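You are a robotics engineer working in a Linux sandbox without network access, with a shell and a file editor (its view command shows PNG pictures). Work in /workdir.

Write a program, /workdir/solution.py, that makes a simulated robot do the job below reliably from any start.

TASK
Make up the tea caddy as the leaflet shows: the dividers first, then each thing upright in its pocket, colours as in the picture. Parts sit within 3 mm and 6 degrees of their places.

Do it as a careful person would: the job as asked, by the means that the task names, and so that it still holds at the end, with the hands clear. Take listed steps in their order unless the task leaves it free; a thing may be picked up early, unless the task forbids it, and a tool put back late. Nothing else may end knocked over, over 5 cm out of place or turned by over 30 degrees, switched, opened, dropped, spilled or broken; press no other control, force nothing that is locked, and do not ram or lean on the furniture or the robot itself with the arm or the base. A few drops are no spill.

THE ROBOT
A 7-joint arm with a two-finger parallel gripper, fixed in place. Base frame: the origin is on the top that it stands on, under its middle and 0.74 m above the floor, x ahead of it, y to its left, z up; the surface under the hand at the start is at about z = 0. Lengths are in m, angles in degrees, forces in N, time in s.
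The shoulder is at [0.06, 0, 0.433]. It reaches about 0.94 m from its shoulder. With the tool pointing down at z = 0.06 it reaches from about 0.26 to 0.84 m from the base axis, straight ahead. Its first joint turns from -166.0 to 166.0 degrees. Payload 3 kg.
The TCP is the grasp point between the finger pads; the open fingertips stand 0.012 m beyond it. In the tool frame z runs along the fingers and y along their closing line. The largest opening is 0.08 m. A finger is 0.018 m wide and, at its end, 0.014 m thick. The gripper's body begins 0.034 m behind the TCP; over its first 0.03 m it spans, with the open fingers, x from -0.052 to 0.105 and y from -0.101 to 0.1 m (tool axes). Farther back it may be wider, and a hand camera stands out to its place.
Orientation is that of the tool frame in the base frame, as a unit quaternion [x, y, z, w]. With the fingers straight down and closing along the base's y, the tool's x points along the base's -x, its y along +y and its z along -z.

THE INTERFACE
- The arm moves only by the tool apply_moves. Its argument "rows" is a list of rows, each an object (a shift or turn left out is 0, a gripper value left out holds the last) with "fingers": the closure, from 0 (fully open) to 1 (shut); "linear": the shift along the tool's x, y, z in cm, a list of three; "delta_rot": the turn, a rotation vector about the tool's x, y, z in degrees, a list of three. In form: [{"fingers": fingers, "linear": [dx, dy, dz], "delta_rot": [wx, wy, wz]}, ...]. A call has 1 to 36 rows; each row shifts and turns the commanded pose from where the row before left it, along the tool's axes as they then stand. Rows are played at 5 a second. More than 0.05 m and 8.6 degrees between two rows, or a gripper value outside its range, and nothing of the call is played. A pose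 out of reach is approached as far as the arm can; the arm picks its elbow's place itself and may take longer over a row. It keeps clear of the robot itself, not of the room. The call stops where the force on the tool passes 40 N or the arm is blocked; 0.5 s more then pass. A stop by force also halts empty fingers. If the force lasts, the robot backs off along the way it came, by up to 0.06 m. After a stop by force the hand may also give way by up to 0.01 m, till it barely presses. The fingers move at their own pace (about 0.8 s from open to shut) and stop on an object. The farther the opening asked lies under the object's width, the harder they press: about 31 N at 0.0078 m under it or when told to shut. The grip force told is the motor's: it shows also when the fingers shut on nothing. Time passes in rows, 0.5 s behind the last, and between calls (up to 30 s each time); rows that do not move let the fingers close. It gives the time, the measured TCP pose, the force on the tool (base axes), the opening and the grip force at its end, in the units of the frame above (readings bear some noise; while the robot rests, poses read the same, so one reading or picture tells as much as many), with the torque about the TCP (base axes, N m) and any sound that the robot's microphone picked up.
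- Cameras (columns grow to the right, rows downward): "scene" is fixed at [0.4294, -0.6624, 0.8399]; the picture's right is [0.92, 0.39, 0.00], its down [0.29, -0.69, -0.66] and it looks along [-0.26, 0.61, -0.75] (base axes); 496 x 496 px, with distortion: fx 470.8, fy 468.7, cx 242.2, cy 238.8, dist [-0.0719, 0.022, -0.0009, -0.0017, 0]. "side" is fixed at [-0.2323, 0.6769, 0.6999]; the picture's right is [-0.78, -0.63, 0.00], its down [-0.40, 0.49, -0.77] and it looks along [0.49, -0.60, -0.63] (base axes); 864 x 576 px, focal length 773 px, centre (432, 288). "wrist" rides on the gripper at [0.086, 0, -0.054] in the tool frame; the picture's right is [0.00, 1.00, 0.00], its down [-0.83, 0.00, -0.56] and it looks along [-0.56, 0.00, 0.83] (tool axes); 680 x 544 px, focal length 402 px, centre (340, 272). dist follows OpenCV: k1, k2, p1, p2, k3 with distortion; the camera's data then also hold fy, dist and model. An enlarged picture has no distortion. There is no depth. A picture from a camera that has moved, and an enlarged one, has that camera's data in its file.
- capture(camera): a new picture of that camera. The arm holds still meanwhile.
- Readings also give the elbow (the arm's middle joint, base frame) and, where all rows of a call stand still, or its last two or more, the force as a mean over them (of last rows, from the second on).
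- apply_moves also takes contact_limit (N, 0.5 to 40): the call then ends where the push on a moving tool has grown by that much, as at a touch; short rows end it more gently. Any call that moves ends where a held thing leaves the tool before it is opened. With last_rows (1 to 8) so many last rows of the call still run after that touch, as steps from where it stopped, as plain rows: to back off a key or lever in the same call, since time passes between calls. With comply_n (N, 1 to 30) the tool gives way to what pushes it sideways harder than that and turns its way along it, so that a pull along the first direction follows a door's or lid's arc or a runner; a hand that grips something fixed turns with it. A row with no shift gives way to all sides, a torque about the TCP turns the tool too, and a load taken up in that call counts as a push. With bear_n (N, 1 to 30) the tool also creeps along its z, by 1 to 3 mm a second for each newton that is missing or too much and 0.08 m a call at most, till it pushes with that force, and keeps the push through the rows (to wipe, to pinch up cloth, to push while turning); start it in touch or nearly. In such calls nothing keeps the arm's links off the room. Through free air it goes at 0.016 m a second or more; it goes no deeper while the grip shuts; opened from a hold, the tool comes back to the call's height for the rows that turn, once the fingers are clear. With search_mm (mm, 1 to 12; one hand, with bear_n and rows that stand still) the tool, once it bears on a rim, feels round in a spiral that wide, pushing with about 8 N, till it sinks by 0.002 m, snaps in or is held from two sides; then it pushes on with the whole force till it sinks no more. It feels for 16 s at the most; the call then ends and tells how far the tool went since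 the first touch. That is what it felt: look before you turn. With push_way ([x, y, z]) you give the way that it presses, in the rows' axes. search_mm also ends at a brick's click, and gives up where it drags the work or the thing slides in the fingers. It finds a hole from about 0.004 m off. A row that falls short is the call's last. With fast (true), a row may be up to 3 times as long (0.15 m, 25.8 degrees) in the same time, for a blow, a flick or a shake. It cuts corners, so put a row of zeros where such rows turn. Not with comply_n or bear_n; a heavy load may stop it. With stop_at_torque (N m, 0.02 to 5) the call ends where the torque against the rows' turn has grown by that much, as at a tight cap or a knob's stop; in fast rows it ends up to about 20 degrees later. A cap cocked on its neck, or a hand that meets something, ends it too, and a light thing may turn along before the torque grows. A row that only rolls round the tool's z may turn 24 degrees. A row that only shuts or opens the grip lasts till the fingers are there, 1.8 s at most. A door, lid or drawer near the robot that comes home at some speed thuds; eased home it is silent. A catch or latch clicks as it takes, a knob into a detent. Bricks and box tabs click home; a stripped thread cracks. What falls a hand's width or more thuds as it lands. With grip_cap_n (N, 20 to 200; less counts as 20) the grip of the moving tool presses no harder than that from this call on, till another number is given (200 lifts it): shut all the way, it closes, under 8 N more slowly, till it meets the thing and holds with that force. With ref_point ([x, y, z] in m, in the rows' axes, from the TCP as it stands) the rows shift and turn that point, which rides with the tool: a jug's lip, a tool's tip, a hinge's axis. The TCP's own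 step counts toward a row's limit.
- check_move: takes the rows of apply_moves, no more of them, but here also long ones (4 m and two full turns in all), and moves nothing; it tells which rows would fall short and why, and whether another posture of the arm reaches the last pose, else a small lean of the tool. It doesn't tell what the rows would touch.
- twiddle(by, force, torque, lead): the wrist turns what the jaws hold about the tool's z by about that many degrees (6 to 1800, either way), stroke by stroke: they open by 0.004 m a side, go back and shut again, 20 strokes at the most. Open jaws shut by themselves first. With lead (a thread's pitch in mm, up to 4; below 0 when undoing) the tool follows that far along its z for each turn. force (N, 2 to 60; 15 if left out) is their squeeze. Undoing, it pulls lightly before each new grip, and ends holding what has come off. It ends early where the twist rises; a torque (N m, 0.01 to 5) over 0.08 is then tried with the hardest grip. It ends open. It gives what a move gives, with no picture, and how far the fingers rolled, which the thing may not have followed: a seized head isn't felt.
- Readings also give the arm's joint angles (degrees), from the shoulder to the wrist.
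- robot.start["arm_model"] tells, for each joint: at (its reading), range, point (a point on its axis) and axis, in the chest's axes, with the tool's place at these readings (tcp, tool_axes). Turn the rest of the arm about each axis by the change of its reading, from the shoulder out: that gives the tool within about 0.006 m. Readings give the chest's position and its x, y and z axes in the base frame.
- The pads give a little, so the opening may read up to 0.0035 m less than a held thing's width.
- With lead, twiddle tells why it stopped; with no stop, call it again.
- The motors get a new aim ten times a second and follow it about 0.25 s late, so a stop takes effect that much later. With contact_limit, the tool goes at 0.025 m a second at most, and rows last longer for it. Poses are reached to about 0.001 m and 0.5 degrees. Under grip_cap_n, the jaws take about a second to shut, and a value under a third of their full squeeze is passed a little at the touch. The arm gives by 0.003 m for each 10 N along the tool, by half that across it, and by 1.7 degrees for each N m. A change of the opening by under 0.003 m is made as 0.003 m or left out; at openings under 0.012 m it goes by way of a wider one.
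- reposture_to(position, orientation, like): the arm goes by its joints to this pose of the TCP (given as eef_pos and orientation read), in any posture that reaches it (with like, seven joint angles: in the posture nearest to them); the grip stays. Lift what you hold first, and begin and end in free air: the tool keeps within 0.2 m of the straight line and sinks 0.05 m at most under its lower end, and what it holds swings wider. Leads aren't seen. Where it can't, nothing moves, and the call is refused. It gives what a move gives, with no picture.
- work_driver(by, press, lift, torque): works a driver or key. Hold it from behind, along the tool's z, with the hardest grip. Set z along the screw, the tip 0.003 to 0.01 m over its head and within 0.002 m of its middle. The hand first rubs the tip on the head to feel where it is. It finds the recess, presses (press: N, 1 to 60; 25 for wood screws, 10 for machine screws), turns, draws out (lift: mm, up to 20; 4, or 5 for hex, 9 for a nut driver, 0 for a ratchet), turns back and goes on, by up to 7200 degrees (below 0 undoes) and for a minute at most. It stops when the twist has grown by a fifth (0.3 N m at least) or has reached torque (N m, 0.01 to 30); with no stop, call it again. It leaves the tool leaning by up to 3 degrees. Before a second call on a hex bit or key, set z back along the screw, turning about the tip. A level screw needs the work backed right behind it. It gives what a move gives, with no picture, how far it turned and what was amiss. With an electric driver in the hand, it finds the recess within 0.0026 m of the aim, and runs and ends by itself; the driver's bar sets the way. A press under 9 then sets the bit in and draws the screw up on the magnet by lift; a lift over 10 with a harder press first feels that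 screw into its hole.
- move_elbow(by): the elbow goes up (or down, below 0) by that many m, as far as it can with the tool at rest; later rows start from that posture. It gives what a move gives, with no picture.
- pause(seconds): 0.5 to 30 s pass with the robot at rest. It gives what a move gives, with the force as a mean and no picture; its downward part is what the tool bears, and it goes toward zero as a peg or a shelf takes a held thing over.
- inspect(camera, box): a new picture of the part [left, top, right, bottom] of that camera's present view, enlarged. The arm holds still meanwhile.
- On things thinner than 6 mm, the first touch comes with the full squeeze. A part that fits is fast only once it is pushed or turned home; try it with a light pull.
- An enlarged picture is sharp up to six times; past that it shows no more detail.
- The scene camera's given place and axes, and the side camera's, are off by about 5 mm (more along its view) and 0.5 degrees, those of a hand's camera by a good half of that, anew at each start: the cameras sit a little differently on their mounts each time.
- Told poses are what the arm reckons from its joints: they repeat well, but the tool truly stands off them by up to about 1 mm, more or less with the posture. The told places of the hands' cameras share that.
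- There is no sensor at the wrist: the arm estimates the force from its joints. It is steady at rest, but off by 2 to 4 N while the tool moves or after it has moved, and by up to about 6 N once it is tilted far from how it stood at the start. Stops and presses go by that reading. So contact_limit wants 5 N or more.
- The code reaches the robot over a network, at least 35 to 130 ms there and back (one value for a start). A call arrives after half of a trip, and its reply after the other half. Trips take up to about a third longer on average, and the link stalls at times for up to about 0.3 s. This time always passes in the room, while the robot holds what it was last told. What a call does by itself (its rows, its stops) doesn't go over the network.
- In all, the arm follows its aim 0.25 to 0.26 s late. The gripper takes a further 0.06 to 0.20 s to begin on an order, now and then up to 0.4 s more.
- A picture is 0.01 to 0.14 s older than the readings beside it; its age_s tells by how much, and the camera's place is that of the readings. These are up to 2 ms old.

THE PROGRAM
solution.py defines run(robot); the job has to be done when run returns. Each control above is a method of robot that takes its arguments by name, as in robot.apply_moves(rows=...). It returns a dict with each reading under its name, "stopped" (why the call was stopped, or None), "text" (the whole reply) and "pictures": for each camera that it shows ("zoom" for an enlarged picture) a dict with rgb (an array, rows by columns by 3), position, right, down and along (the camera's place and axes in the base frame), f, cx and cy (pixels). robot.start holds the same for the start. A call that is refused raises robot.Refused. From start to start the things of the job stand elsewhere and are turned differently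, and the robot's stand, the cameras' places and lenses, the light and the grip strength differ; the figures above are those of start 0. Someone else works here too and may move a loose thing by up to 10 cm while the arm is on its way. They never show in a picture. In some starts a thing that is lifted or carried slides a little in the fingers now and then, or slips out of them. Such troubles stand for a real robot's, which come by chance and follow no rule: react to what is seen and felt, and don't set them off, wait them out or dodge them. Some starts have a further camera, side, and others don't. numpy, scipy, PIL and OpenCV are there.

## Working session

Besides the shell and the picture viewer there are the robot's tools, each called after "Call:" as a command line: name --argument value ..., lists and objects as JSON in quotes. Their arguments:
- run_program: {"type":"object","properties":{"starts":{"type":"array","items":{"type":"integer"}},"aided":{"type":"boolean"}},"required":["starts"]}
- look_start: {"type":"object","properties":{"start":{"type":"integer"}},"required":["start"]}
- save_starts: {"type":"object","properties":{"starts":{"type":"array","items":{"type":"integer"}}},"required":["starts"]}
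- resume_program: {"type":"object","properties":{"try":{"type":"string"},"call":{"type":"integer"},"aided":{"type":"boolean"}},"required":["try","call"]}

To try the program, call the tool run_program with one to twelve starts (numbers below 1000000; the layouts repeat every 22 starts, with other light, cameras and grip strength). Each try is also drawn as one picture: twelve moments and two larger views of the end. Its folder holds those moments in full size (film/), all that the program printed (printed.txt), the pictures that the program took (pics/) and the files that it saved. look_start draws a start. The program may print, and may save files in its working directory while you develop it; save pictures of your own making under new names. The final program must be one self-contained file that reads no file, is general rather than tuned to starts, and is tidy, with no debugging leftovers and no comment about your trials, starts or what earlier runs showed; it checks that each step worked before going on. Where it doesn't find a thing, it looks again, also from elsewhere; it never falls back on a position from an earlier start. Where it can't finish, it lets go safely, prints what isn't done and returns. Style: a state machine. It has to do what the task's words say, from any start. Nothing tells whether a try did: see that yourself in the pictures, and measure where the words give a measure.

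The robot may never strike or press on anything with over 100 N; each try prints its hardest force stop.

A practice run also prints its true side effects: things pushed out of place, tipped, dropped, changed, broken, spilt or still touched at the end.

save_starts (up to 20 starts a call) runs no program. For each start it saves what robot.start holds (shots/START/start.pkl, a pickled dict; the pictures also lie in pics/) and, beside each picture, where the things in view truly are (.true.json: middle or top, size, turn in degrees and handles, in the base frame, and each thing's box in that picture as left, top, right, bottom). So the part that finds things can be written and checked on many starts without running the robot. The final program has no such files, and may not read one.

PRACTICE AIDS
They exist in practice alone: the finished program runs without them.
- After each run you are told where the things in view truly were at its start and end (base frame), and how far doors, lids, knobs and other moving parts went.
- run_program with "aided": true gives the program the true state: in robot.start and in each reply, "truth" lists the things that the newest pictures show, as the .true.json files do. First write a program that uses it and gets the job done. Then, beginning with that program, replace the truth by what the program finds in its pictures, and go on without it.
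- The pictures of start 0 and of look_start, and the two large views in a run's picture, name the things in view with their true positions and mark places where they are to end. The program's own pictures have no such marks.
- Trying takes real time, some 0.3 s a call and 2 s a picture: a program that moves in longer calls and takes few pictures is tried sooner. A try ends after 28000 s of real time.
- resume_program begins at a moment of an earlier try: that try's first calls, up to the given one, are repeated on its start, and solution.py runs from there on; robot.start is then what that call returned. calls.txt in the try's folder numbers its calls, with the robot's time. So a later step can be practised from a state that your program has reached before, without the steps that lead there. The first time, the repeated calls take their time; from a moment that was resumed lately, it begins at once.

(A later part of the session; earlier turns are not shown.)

View /workdir/runs/036_start307/film.png

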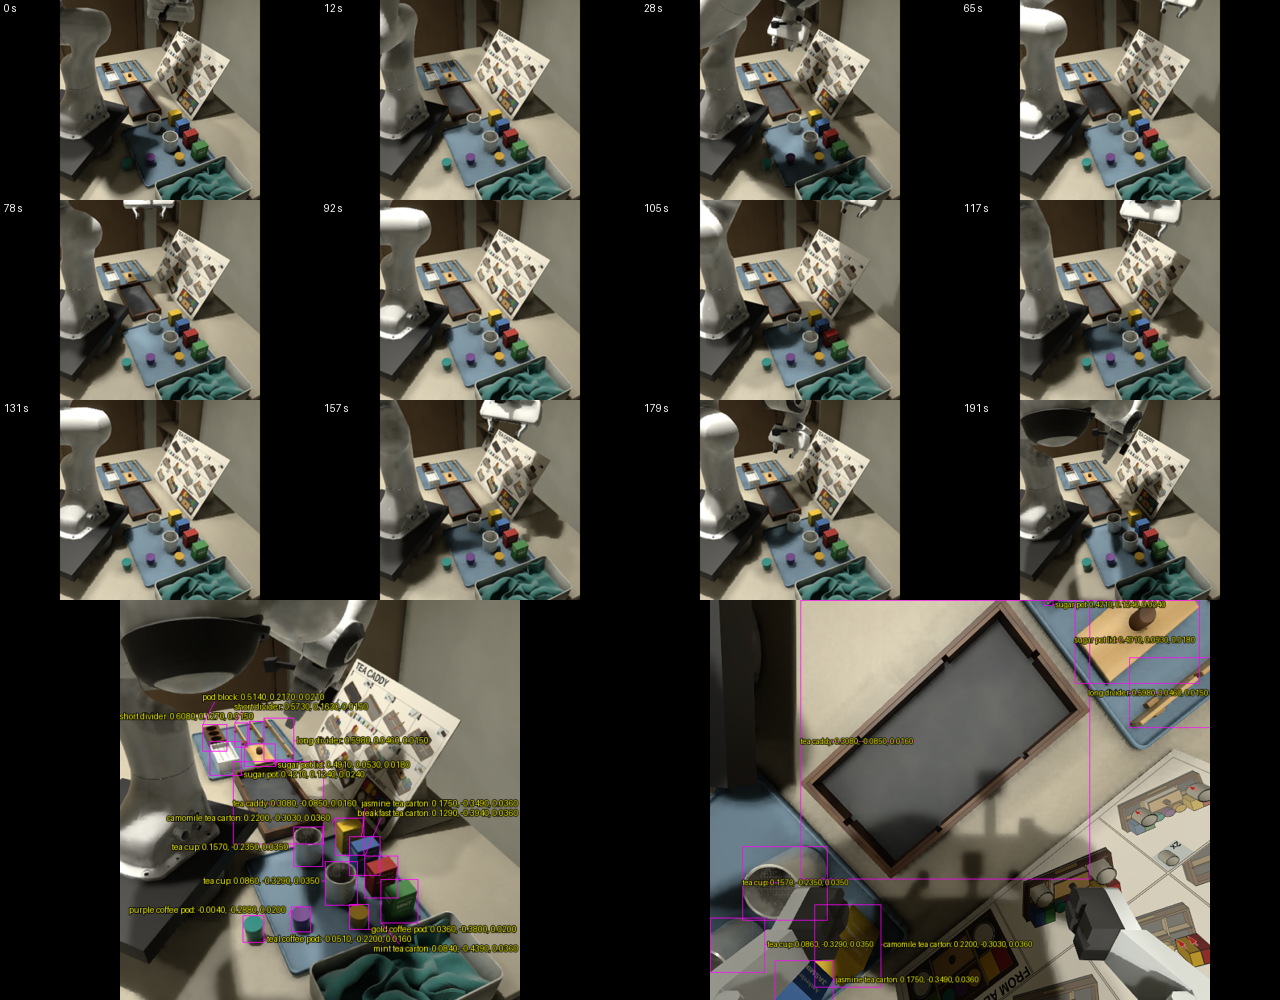

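```bash
cd /workdir && cat src/80_job.py
```

```text
# ------------------------------------------------------------ the machine

FAINTLY_SEEN, SEEN, WELL_SEEN, CLEARLY_BETTER = 0.33, 0.42, 0.55, 0.1
JUST_GRASPED = (0.8, 0.7, 0.5, 0.4, 0.15, 0.5)
HELD_STEADY = (0.2, 0.3, 0.15, 0.3, 0.1, 0.3)
HELD_PIVOTED = (0.2, 0.5, 0.4, 0.5, 3.0, 0.5)
HELD_SLID = (1.0, 0.7, 3.5, 1.2, 3.0, 1.2)
HELD_SANK = (1.0, 0.7, 3.5, 1.2, 0.6, 1.2)
PIVOTS = (-36, -24, -12, 12, 24, 36)
ASKEW = 7
MOST_SETBACKS = 8
MOST_STEPS = 900
SURVEY_HEIGHT = 0.42
MOST_MISSES = 4
MOST_OPENINGS = 25
HOVER, PRESS, SPOT_DEPTH = 4 * MM, 2.2 * MM, 8 * MM
CIRCLES = MM * np.array([1.2, 1.8, 2.4, 3.0])


class State(Enum):
    SURVEY = auto()
    FIND = auto()
    CHOOSE = auto()
    APPROACH = auto()
    GRASP = auto()
    SLIDE = auto()
    CARRY = auto()
    ALIGN = auto()
    INSERT = auto()
    STAND_UP = auto()
    RELEASE = auto()
    INSPECT = auto()
    RETIRE = auto()
    DONE = auto()


@dataclass
class Transfer:
    """A part on its way to its place, or to a spot on the table."""
    part: Thing
    grip: Grip
    station: Station
    spot: np.ndarray = None
    spin: np.ndarray = None
    grasped: np.ndarray = None
    in_hand: np.ndarray = None
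    misses: int = 0

    @property
    def target(self):
        return self.part.holder.pose @ self.part.place if self.spot is None else self.spot

    @property
    def depth(self):
        return self.part.depth if self.spot is None else SPOT_DEPTH

    def tool_at(self, height):
        """The tool pose that holds the part so high over its target."""
        return shifted(self.target @ self.spin @ inverse(self.in_hand), height * Z)

    def foot_heights(self, tool):
        """How high over its target the corners of the part's foot are at a tool pose."""
        return moved(tool @ self.in_hand, self.part.shape.corners)[:, 2] - self.target[2, 3]

    def slide_since(self, in_hand):
        corners = self.part.shape.corners
        return np.linalg.norm(moved(self.in_hand, corners) - moved(in_hand, corners), axis=1).max()


def overviews(reach=0.44, height=0.62, azimuths=(-63, -21, 21, 63), yaw=0):
    return [looking_down(turn(2, azimuth) @ (reach, 0, height), azimuth + yaw, CAMERA_LEAN) for azimuth in azimuths]


def close_views(point, height, yaws):
    """Tool poses that look down on a point, with the camera turned in different ways."""
    azimuth = azimuth_of(point)
    camera = turn(2, azimuth) @ (max(np.hypot(*point[:2]), 0.34), 0, height)
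    return [looking_down(camera, azimuth + yaw, 25 if yaw else CAMERA_LEAN) for yaw in yaws]


def raised_views(tool):
    """Tool poses over this one at which a held part stays upright."""
    spot = tool[:3, 3] + max(0.36 / np.hypot(*tool[:2, 3]) - 1, 0) * tool[:3, 3] * (1, 1, 0)
    return [frame(spot + rise * Z, turn(2, yaw) @ tool[:3, :3]) for rise in (0.12, 0.24) for yaw in (0, 60, -60)]


def side_views(thing):
    """Tool poses that look aslant at the long sides of a thing, or at its ends if it lies on its side."""
    middle = moved(thing.pose, thing.shape.size * Z / 2) * (1, 1, 0)
    way = azimuth_of(thing.pose[:3, 2 if abs(thing.pose[2, 2]) < 0.5 else 1])
    return [looking_down(middle + turn(2, yaw) @ (-back, 0, height), yaw, lean)
            for back, height, lean in ((0.15, 0.24, 5), (0.09, 0.3, 22), (0.2, 0.32, 8)) for yaw in (way, way - 180)]


def corner_error(shape, pose, wanted):
    """How far sideways the foot of a thing is from where it should be, at worst."""
    corners = shape.corners * bool(shape.period)
    return np.linalg.norm((moved(pose, corners) - moved(wanted, corners))[:, :2], axis=1).max()


class Job:
    """The state machine: each state is a method that acts, checks the outcome and names the next state."""

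    def __init__(self, robot):
        self.arm, self.table = Arm(robot), Table()
        self.transfer = None
        self.slid = False

    def run(self):
        state = State.SURVEY
        for _ in range(MOST_STEPS):
            state = getattr(self, state.name.lower())()
            if state is State.DONE:
                return
        self.retire()

    # Looking

    @property
    def holding(self):
        return self.transfer is not None and self.transfer.in_hand is not None

    def swing(self, station):
        if not self.holding:
            return self.arm.swing(station, self.table.tall())
        shape = self.transfer.part.shape
        load = moved(self.transfer.in_hand, surface_points(shape.solids, 0.03))
        return self.arm.swing(station, self.table.tall(), load, 22 if shape is POT else 40)

    def views_from(self, poses):
        """Yields a view from each of the poses that the arm can get to."""
        for pose in poses:
            tall = self.table.tall()
            postures, costs = good_postures([pose], tall)
            clear = least_gap(tall + ROBOT, moved(pose, HAND_OUTLINE)).min() > 0.03
            if clear and len(costs) and self.swing(Station(pose, pose, postures, costs)):
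                yield self.look()

    def look(self, spreads=HELD_STEADY, free=True):
        """A new view; a held part is measured in it."""
        view = self.arm.look(free)
        if self.holding:
            self.measure_held(view, spreads)
        return view

    def measure_held(self, view, spreads):
        """Finds how the part lies in the fingers: about as before, or else slid or swung between the pads."""
        transfer, part = self.transfer, self.transfer.part

        def sight(pivot, spreads):
            guess = view.tool @ PADS @ frame(rotation=turn(1, pivot)) @ inverse(PADS) @ transfer.grasped
            return fit(view, self.table.model(part), guess, doubt_in_hand(view.tool, guess, spreads))

        steady, slid = sight(0, spreads), sight(0, HELD_SANK if part.shape is LONG_DIVIDER else HELD_SLID)
        likely = spreads is HELD_PIVOTED or slid.pose[2, 3] < steady.pose[2, 3] + 0.5 * MM
        seen = slid if slid.support > steady.support + CLEARLY_BETTER * (1 if likely else 2.5) else steady
        if seen.support < WELL_SEEN:
            swung = max((sight(pivot, HELD_SLID) for pivot in PIVOTS), key=lambda sighting: sighting.support)
            seen = swung if swung.support > max(WELL_SEEN, seen.support + 2 * CLEARLY_BETTER) else seen
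        part.pose, transfer.in_hand = seen.pose, inverse(view.tool) @ seen.pose
        if seen is not steady or spreads is not HELD_STEADY:
            transfer.grasped = transfer.in_hand
        view.load = part.solids

    def locate(self, thing, view, tilt):
        """A sighting of a resting thing, about where it is taken to be."""
        if tilt_of(thing.pose) > ASKEW:
            guess, priors = thing.pose, (doubt(0.8, 0.8, 1.5, 1), doubt(4, 3, 7, 4))
        else:
            guess = flat(*thing.pose[:3, 3], yaw_of(thing.pose))
            priors = doubt(0.8, 0.5, tilt, 0.4), doubt(4, 1 + tilt, tilt, 2.5)
        seen, pushed = (self.table.sight(thing, view, prior, guess) for prior in priors)
        return pushed if pushed.support > max(SEEN, seen.support + CLEARLY_BETTER) else seen

    def track(self, thing, view, tilt=0.12):
        """Updates the pose of a resting thing from a view; False if it is not about where it was."""
        seen = self.locate(thing, view, tilt)
        shown = seen.support > (FAINTLY_SEEN if thing is self.table.caddy or thing.setbacks > 1 else SEEN)
        if shown:
            thing.pose = seen.pose
        return shown

    def learn_facing(self, thing):
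        for view in self.views_from(side_views(thing)):
            if not self.track(thing, view):
                return thing.lose()
            self.table.note_facing(thing, [view])
            if thing.facing_known:
                return

    def survey(self):
        """Finds the caddy, calibrates the camera on it and finds the rest."""
        arm, table, caddy = self.arm, self.table, self.table.caddy
        arm.rise_to(SURVEY_HEIGHT)
        views = list(self.views_from(overviews()))
        further = self.views_from(overviews(0.36, 0.55, (40, 0, -40, -90, 90), 60))
        for thing in (caddy, table.leaflet):
            while not table.discover(thing, views, SURE_CREDIT, drift=5):
                views.append(next(further, None))
                if views[-1] is None:
                    return State.RETIRE
        views += self.views_from(close_views(caddy.pose[:3, 3], 0.36, (90, 0, -90)))
        arm.mount = table.refine([caddy], views, arm.mount, 4)
        table.discover(table.tub, views, 0.1)
        found = [caddy] + [part for part in table.by_size if table.discover(part, views, SURE_CREDIT)]
        arm.mount = table.refine(found, views, arm.mount, 1.5)
        for thing in found:
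            if not thing.facing_known:
                table.note_facing(thing, views)
        return State.CHOOSE

    def missing(self):
        return [thing for thing in [self.table.caddy] + self.table.by_size
                if thing.pose is None and not thing.seated and thing.setbacks <= MOST_SETBACKS]

    def search(self, thing, view, views):
        """Looks for a thing in the newest of the views; how it rests is settled by adding two from its sides."""
        if self.table.discover(thing, [view], SURE_CREDIT, views) and len(thing.stances) > 1:
            views += islice(self.views_from(side_views(thing)), 2)
            thing.pose = None
            self.table.discover(thing, views[-5:], SURE_CREDIT, views[:-5])

    def find(self):
        """Looks for the missing things, first around where they were last seen and then all over the table."""
        table, missing, views = self.table, self.missing(), []
        if self.holding:
            missing, poses = [table.caddy], raised_views(self.transfer.station.above)
        else:
            poses = [pose for thing in missing[:2] if thing.last_seen is not None
                     for pose in close_views(thing.last_seen, 0.42, (0, 70, -70))]
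            poses += overviews(0.58, 0.5, (70, 35, -35, -70)) + overviews(0.36, 0.5, (-95, -60, -25, 25, 60, 95), 50)
        self.arm.rise_to(0.16)
        for view in self.views_from(poses):
            views.append(view)
            for thing in missing:
                if thing.pose is None and not table.recognise(thing, view):
                    self.search(thing, view, views)
            if all(thing.pose is not None for thing in missing):
                break
        for thing in missing:
            if thing.pose is None and not table.discover(thing, views, LEAST_CREDIT):
                thing.setbacks += 1 if self.holding else MOST_SETBACKS // 2
            elif not thing.facing_known:
                table.note_facing(thing, views)
        if not self.holding:
            return State.CHOOSE
        return State.CARRY if table.caddy.pose is not None and table.caddy.facing_known else self.put_aside("no caddy")

    # Planning

    def choose(self):
        """Picks the next part in the leaflet's order that the hand can take to its place."""
        table, self.transfer = self.table, None
        if self.missing():
            return State.FIND
        if table.caddy.pose is None:
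            return State.RETIRE
        if not self.slid:
            self.slid, self.transfer = True, self.plan_slide()
        for step in table.steps:
            waiting = [part for part in step if not part.seated and part.pose is not None
                       and part.setbacks < MOST_SETBACKS and (part.holder is table.caddy or part.holder.seated)]
            for part in [table.caddy] + waiting:
                if not part.facing_known and self.transfer is None:
                    self.learn_facing(part)
                    if part.pose is None:
                        return State.FIND
            for plan in (self.plan, self.plan_detour):
                for part in waiting:
                    self.transfer = self.transfer or plan(part)
            if self.transfer:
                return State.APPROACH
            if step[0].shape in DIVIDERS and not all(part.seated for part in step):
                break
        return State.INSPECT

    def plan(self, part, spot=None, grips=None):
        """Plans to take a part to a spot or else to its place; a fallen one goes to a spot first."""
        table = self.table
        if part.fallen and spot is None:
            transfers = filter(None, (self.plan(part, spot) for spot in table.spots_for(part)[:8]))
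            return min(transfers, key=lambda transfer: transfer.station.costs.min(), default=None)
        target = part.holder.pose @ part.place if spot is None else spot
        found = best_transfer(part.shape, grips or part.grips_for(target), part.pose, target,
                              table.site(part), table.site(part, target), self.arm.joints)
        return found and Transfer(part, *found, spot)

    def plan_if(self, part, mover, pose):
        """Whether a part could be taken to its place if a thing stood elsewhere."""
        actual, mover.pose = mover.pose, pose
        possible = self.plan(part) is not None
        mover.pose = actual
        return possible

    def plan_detour(self, part):
        """Plans to set a part, or a neighbour that is in its way, down on a free spot."""
        def away(other):
            return distance(other.pose, part.pose)[0]

        loose = [other for other in self.table.parts if not other.seated and other.pose is not None
                 and other.shape not in DIVIDERS and away(other) < 0.15]
        for mover in sorted(loose, key=away):
            if mover is not part and not self.plan_if(part, mover, None):
                continue
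            for spot in self.table.spots_for(mover, mover.fallen)[:18 if mover.fallen else 6]:
                transfer = self.plan(mover, spot)
                if transfer and self.plan_if(part, mover, spot):
                    return transfer
        return None

    def plan_slide(self):
        """Plans to slide the caddy a little outward if it stands too near the robot to work in."""
        caddy = self.table.caddy
        room = STAND.gap(moved(caddy.pose, CADDY.edges["point"]) * (1, 1, 0) + STAND.pose[2, 3] * Z).min()
        if room > 0.05:
            return None
        side = np.sign(caddy.pose[:3, 1] @ caddy.pose[:3, 3])
        return self.plan(caddy, shifted(caddy.pose, min(0.04, 0.075 - room) * side * caddy.pose[:3, 1]),
                         [grip for grip in GRIPS[CADDY] if grip.tool[1, 3] * side > 0])

    # Handling

    def setback(self, reason, lost=False):
        """Gives up this try at a part, with the hand open and clear."""
        part, grip = self.transfer.part, self.transfer.grip
        print(f"{part.name}: {reason}")
        part.setbacks += 1
        part.bad_grips.append(grip)
        self.transfer.in_hand = None
        self.arm.set_gap(grip.ready)
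        self.arm.rise_to(self.transfer.station.above[2, 3])
        if lost:
            part.lose()
        return State.CHOOSE

    def approach(self):
        """Brings the open hand down to just over the part, watching the part on the way."""
        arm, part, grip = self.arm, self.transfer.part, self.transfer.grip
        planned = part.pose
        arm.set_gap(grip.ready)
        if not self.swing(self.transfer.station):
            return self.setback("no way to it")
        if not self.track(part, self.look()):
            return self.setback("not where it was", lost=True)
        if corner_error(part.shape, part.pose, planned) > 5 * MM:
            return State.CHOOSE
        tool = part.pose @ grip.tool
        over = part.shape.heights(part.pose).max() - tool[2, 3] + FINGERTIP + 12 * MM
        if not arm.go(shifted(tool, over * Z), touch=TOUCH):
            return self.setback("the hand was stopped over it")
        if not self.track(part, self.look()):
            return self.setback("not where it was", lost=True)
        return State.GRASP

    def gripping(self):
        gap, grip = self.arm.gap, self.transfer.grip
        return abs(gap - grip.held) < min(2.5 * MM, abs(gap - grip.asked))

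    def grasp(self):
        arm, transfer = self.arm, self.transfer
        part, grip = transfer.part, transfer.grip
        tool = part.pose @ grip.tool
        if not (arm.go(tool, 4 * MM, TOUCH) or (part.fallen and distance(arm.pose, tool)[0] < 5 * MM)):
            return self.setback("the fingers were stopped beside it")
        arm.set_gap(grip.asked, grip.squeeze)
        if not self.gripping():
            return self.setback("the fingers did not close on it", lost=True)
        if part is self.table.caddy:
            return State.SLIDE
        self.table.note_free_spot(part)
        transfer.grasped = transfer.in_hand = inverse(arm.look().tool) @ part.pose
        self.look(JUST_GRASPED)
        if not (arm.rise_to(transfer.station.above[2, 3]) and self.gripping()):
            return self.setback("it did not come up", lost=True)
        self.look()
        return State.CARRY

    def slide(self):
        arm, caddy, grip = self.arm, self.table.caddy, self.transfer.grip
        arm.go(self.transfer.spot @ grip.tool, 4 * MM, 4 * TOUCH)
        caddy.pose = arm.pose @ inverse(grip.tool)
        caddy.pose = flat(*caddy.pose[:2, 3], 0, yaw_of(caddy.pose))
        arm.set_gap(grip.loose)
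        arm.rise_to(self.transfer.station.above[2, 3])
        if not self.track(caddy, self.look()):
            caddy.lose()
        return State.CHOOSE

    def dropped(self):
        self.transfer.part.pose = self.arm.pose @ self.transfer.in_hand
        return self.setback("it slipped out of the fingers", lost=True)

    def carry(self):
        """Takes the part to over its target."""
        arm, transfer = self.arm, self.transfer
        site, choices = self.table.site(transfer.part, transfer.target), []
        for spin in turns_of(transfer.part.shape, transfer.grip):
            station = site.station(transfer.target @ spin @ inverse(transfer.in_hand), transfer.grip.loose)
            if station:
                choices.append((station.nearest(arm.joints, 1)[1][0], spin, station))
        for _, transfer.spin, transfer.station in sorted(choices, key=lambda choice: choice[0])[:4]:
            arrived = self.swing(transfer.station)
            if not self.gripping():
                return self.dropped()
            if arrived:
                return State.STAND_UP if transfer.grip.endings else State.ALIGN
        return self.put_aside("no way to its place")

    def put_aside(self, reason):
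        """Sends the held part to a free spot instead, to be gripped anew."""
        transfer, part = self.transfer, self.transfer.part
        print(f"{part.name}: {reason}")
        part.setbacks += 1
        part.bad_grips.append(transfer.grip)
        spots = self.table.spots_for(part, lying=tilt_of(transfer.target) > FALLEN)
        if not spots or part.setbacks > MOST_SETBACKS + 3:
            return State.RETIRE
        transfer.spot, transfer.misses = spots[part.setbacks % len(spots)], 0
        self.arm.rise_to(transfer.station.above[2, 3])
        return State.CARRY

    def measure(self):
        """Measures the held part and the caddy in one picture; False if the caddy is needed and gone."""
        view = self.look()
        return self.transfer.spot is not None or self.track(self.table.caddy, view)

    def sidestep(self):
        """The small shift that gives the part most room on its way down past its neighbours."""
        transfer = self.transfer
        foot = moved(transfer.target, surface_points(transfer.part.shape.solids[:1], 0.008) * (1, 1, 0))
        shifts = lattice([0, -2.5, 2.5], [0, -2.5, 2.5], [0]) * MM
        points = foot + shifts[:, None] + (transfer.depth + 2 * HOVER) * Z
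        room = least_gap(self.table.solids(transfer.part), points).min(1)
        return shifts[np.argmax(np.minimum(room, 3 * MM) - 0.1 * np.abs(shifts).sum(1))]

    def align(self):
        """Lowers the part to just over its pocket, correcting its way by the pictures."""
        arm, transfer = self.arm, self.transfer
        expected = transfer.target
        if not self.measure():
            self.table.caddy.lose()
            return State.FIND
        if distance(expected, transfer.target)[0] > 8 * MM:
            return State.CARRY
        aside, hover = self.sidestep(), transfer.depth + HOVER
        for height in (transfer.foot_heights(arm.pose).min() - HOVER, hover, hover):
            free = arm.go(shifted(transfer.tool_at(max(height, hover)), aside), touch=TOUCH)
            if not self.gripping():
                return self.dropped()
            if not free:
                return self.missed()
            if height == hover:
                reached = transfer.tool_at(hover)
                self.measure()
                wanted = transfer.tool_at(hover)
                if corner_error(transfer.part.shape, reached @ transfer.in_hand, wanted @ transfer.in_hand) < MM:
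                    break
        return State.INSERT

    def missed(self):
        """Lifts the part off what it has caught on, to try again."""
        transfer, holder, caddy = self.transfer, self.transfer.part.holder, self.table.caddy
        self.arm.rise_to(transfer.station.above[2, 3])
        if not self.gripping():
            return self.dropped()
        self.look(HELD_PIVOTED)
        if transfer.spot is None and holder is not caddy:
            for view in self.views_from(raised_views(transfer.station.above)[-1:]):
                if self.track(caddy, view):
                    self.track(holder, view)
        transfer.misses += 1
        return State.CARRY if transfer.misses < MOST_MISSES else self.put_aside("it does not go in")

    def give(self, free):
        """How far over its aim the arm holds each corner of the part."""
        return self.transfer.foot_heights(self.arm.look(free).tool) - self.transfer.foot_heights(self.arm.aim)

    def ease_to(self, height, slack):
        """Presses the part lightly down to a height; while something holds it up, it circles, wider and deeper.

        The slack is the arm's give while the part hangs free.  False if the part stays caught or shifts in
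        the fingers; a divider may tip, since the floor levels it again.
        """
        def caught():
            return give.max() > MM or min(np.ptp(give), np.ptp(give - slack)) > 0.5 * MM

        arm, transfer = self.arm, self.transfer
        arm.go(transfer.tool_at(height), 2 * MM)
        give, before = self.give(free=False), transfer.in_hand
        if not caught():
            return True
        for radius in CIRCLES:
            arm.circle(transfer.tool_at(height - radius + CIRCLES[0]), radius)
            give = self.give(free=False)
            if not caught():
                break
        if transfer.part.shape not in DIVIDERS:
            self.look(HELD_PIVOTED, free=False)
        return give.max() < 1.3 * MM and transfer.slide_since(before) < 3 * MM

    def insert(self):
        """Feels the part into its pocket and lowers it until it stands on the floor."""
        arm, transfer = self.arm, self.transfer
        if not arm.go(transfer.tool_at(transfer.depth + HOVER / 2), touch=2 * TOUCH):
            return self.missed()
        slack, height = self.give(free=True), transfer.depth
        for _ in range(3):
            if not self.ease_to(height - PRESS, slack):
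                break
            arm.go(transfer.tool_at(-PRESS), 2 * MM, TOUCH)
            height = transfer.foot_heights(arm.pose).mean()
            if height < min(4 * MM, transfer.depth / 2) and self.gripping():
                self.centre_holder(height)
                return State.RELEASE
        return self.missed()

    def centre_holder(self, height):
        """Uses the inserted part to draw its holder back, if that has been pushed aside in its own pocket."""
        holder = self.transfer.part.holder
        if self.transfer.spot is None and holder.seated and not holder.in_place(holder.pose, 1.5 * MM):
            holder.seat = holder.place
            self.arm.go(self.transfer.tool_at(height))

    def let_go(self):
        """Opens the fingers, again and again if they stick to the part; whether they have come free."""
        for _ in range(MOST_OPENINGS):
            self.arm.set_gap(self.transfer.grip.loose)
            if not self.gripping():
                return True
        return False

    def release(self):
        """Lets go, draws the hand back and checks that the part has stayed in its place."""
        arm, transfer, part = self.arm, self.transfer, self.transfer.part
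        if not self.let_go():
            arm.set_gap(transfer.grip.asked, transfer.grip.squeeze)
            return self.missed()
        transfer.in_hand = None
        arm.rise_to(transfer.station.above[2, 3])
        part.pose = transfer.target @ transfer.spin
        views = chain([self.look()], self.views_from(close_views(part.pose[:3, 3], 0.3, (0, 70, -70))))
        view = next((view for view in views if self.track(part, view, tilt=1.5)), None)
        if view is None:
            return self.setback("not where it was put", lost=True)
        if transfer.spot is None:
            self.track(self.table.caddy, view)
            if not part.settle():
                return self.setback("not in its place")
        return State.CHOOSE

    def stand_up(self):
        """Sets a fallen part down, tipped as its grip has it, and lets go; it is then looked for anew."""
        arm, transfer, part = self.arm, self.transfer, self.transfer.part
        self.look(HELD_PIVOTED)
        clearance = part.shape.heights(part.pose).min() - part.shape.heights(transfer.spot).min()
        drop = min(clearance, arm.aim[2, 3] - transfer.station.pose[2, 3] + 3 * MM)
        arm.go(shifted(arm.aim, -drop * Z), touch=TOUCH)
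        arm.set_gap(transfer.grip.loose)
        arm.go(arm.aim @ frame(-0.03 * Z), 0.01)
        part.pose = transfer.spot
        return self.setback("set down, to be gripped anew", lost=True)

    # Finishing

    def inspect(self):
        """Looks over the caddy from several sides; a part that no view confirms in its place is taken up again."""
        table, caddy = self.table, self.table.caddy
        doubtful = {part: [] for part in table.parts if part.seated and not table.model(part).riders}
        self.arm.rise_to(0.16)
        for view in self.views_from(close_views(caddy.pose[:3, 3], 0.33, (0, 70, -70))):
            for part in list(doubtful) if self.track(caddy, view) else ():
                seen = table.sight(part, view, doubt(0.8, 0.5, 1.0, 0.4))
                if seen.support > SEEN and part.in_place(seen.pose, 3 * MM):
                    del doubtful[part]
                elif seen.length > 0.06:
                    doubtful[part].append(self.locate(part, view, 1.0))
        state = State.RETIRE
        for part, sightings in doubtful.items():
            seen = max(sightings, key=lambda sighting: sighting.support, default=None)
            if seen and (seen.support < FAINTLY_SEEN or not part.in_place(seen.pose, 3 * MM)):
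                print(f"{part.name}: it has left its place")
                part.lose()
                part.pose = seen.pose if seen.support > SEEN else None
                part.setbacks, state = part.setbacks + 2, State.CHOOSE
        return state

    def retire(self):
        """Lets go of anything that is held, lifts the hand clear and reports."""
        if self.holding:
            lowest = self.transfer.part.shape.heights(self.arm.pose @ self.transfer.in_hand).min()
            self.arm.go(shifted(self.arm.pose, -lowest * Z), 5 * MM, TOUCH)
            self.arm.set_gap(self.transfer.grip.loose)
        self.arm.rise_to(0.2)
        undone = [part.name for part in self.table.parts if not part.seated]
        print("Not in place: " + ", ".join(undone) if undone else "The tea caddy is made up.")
        return State.DONE


def run(robot):
    Job(robot).run()
```

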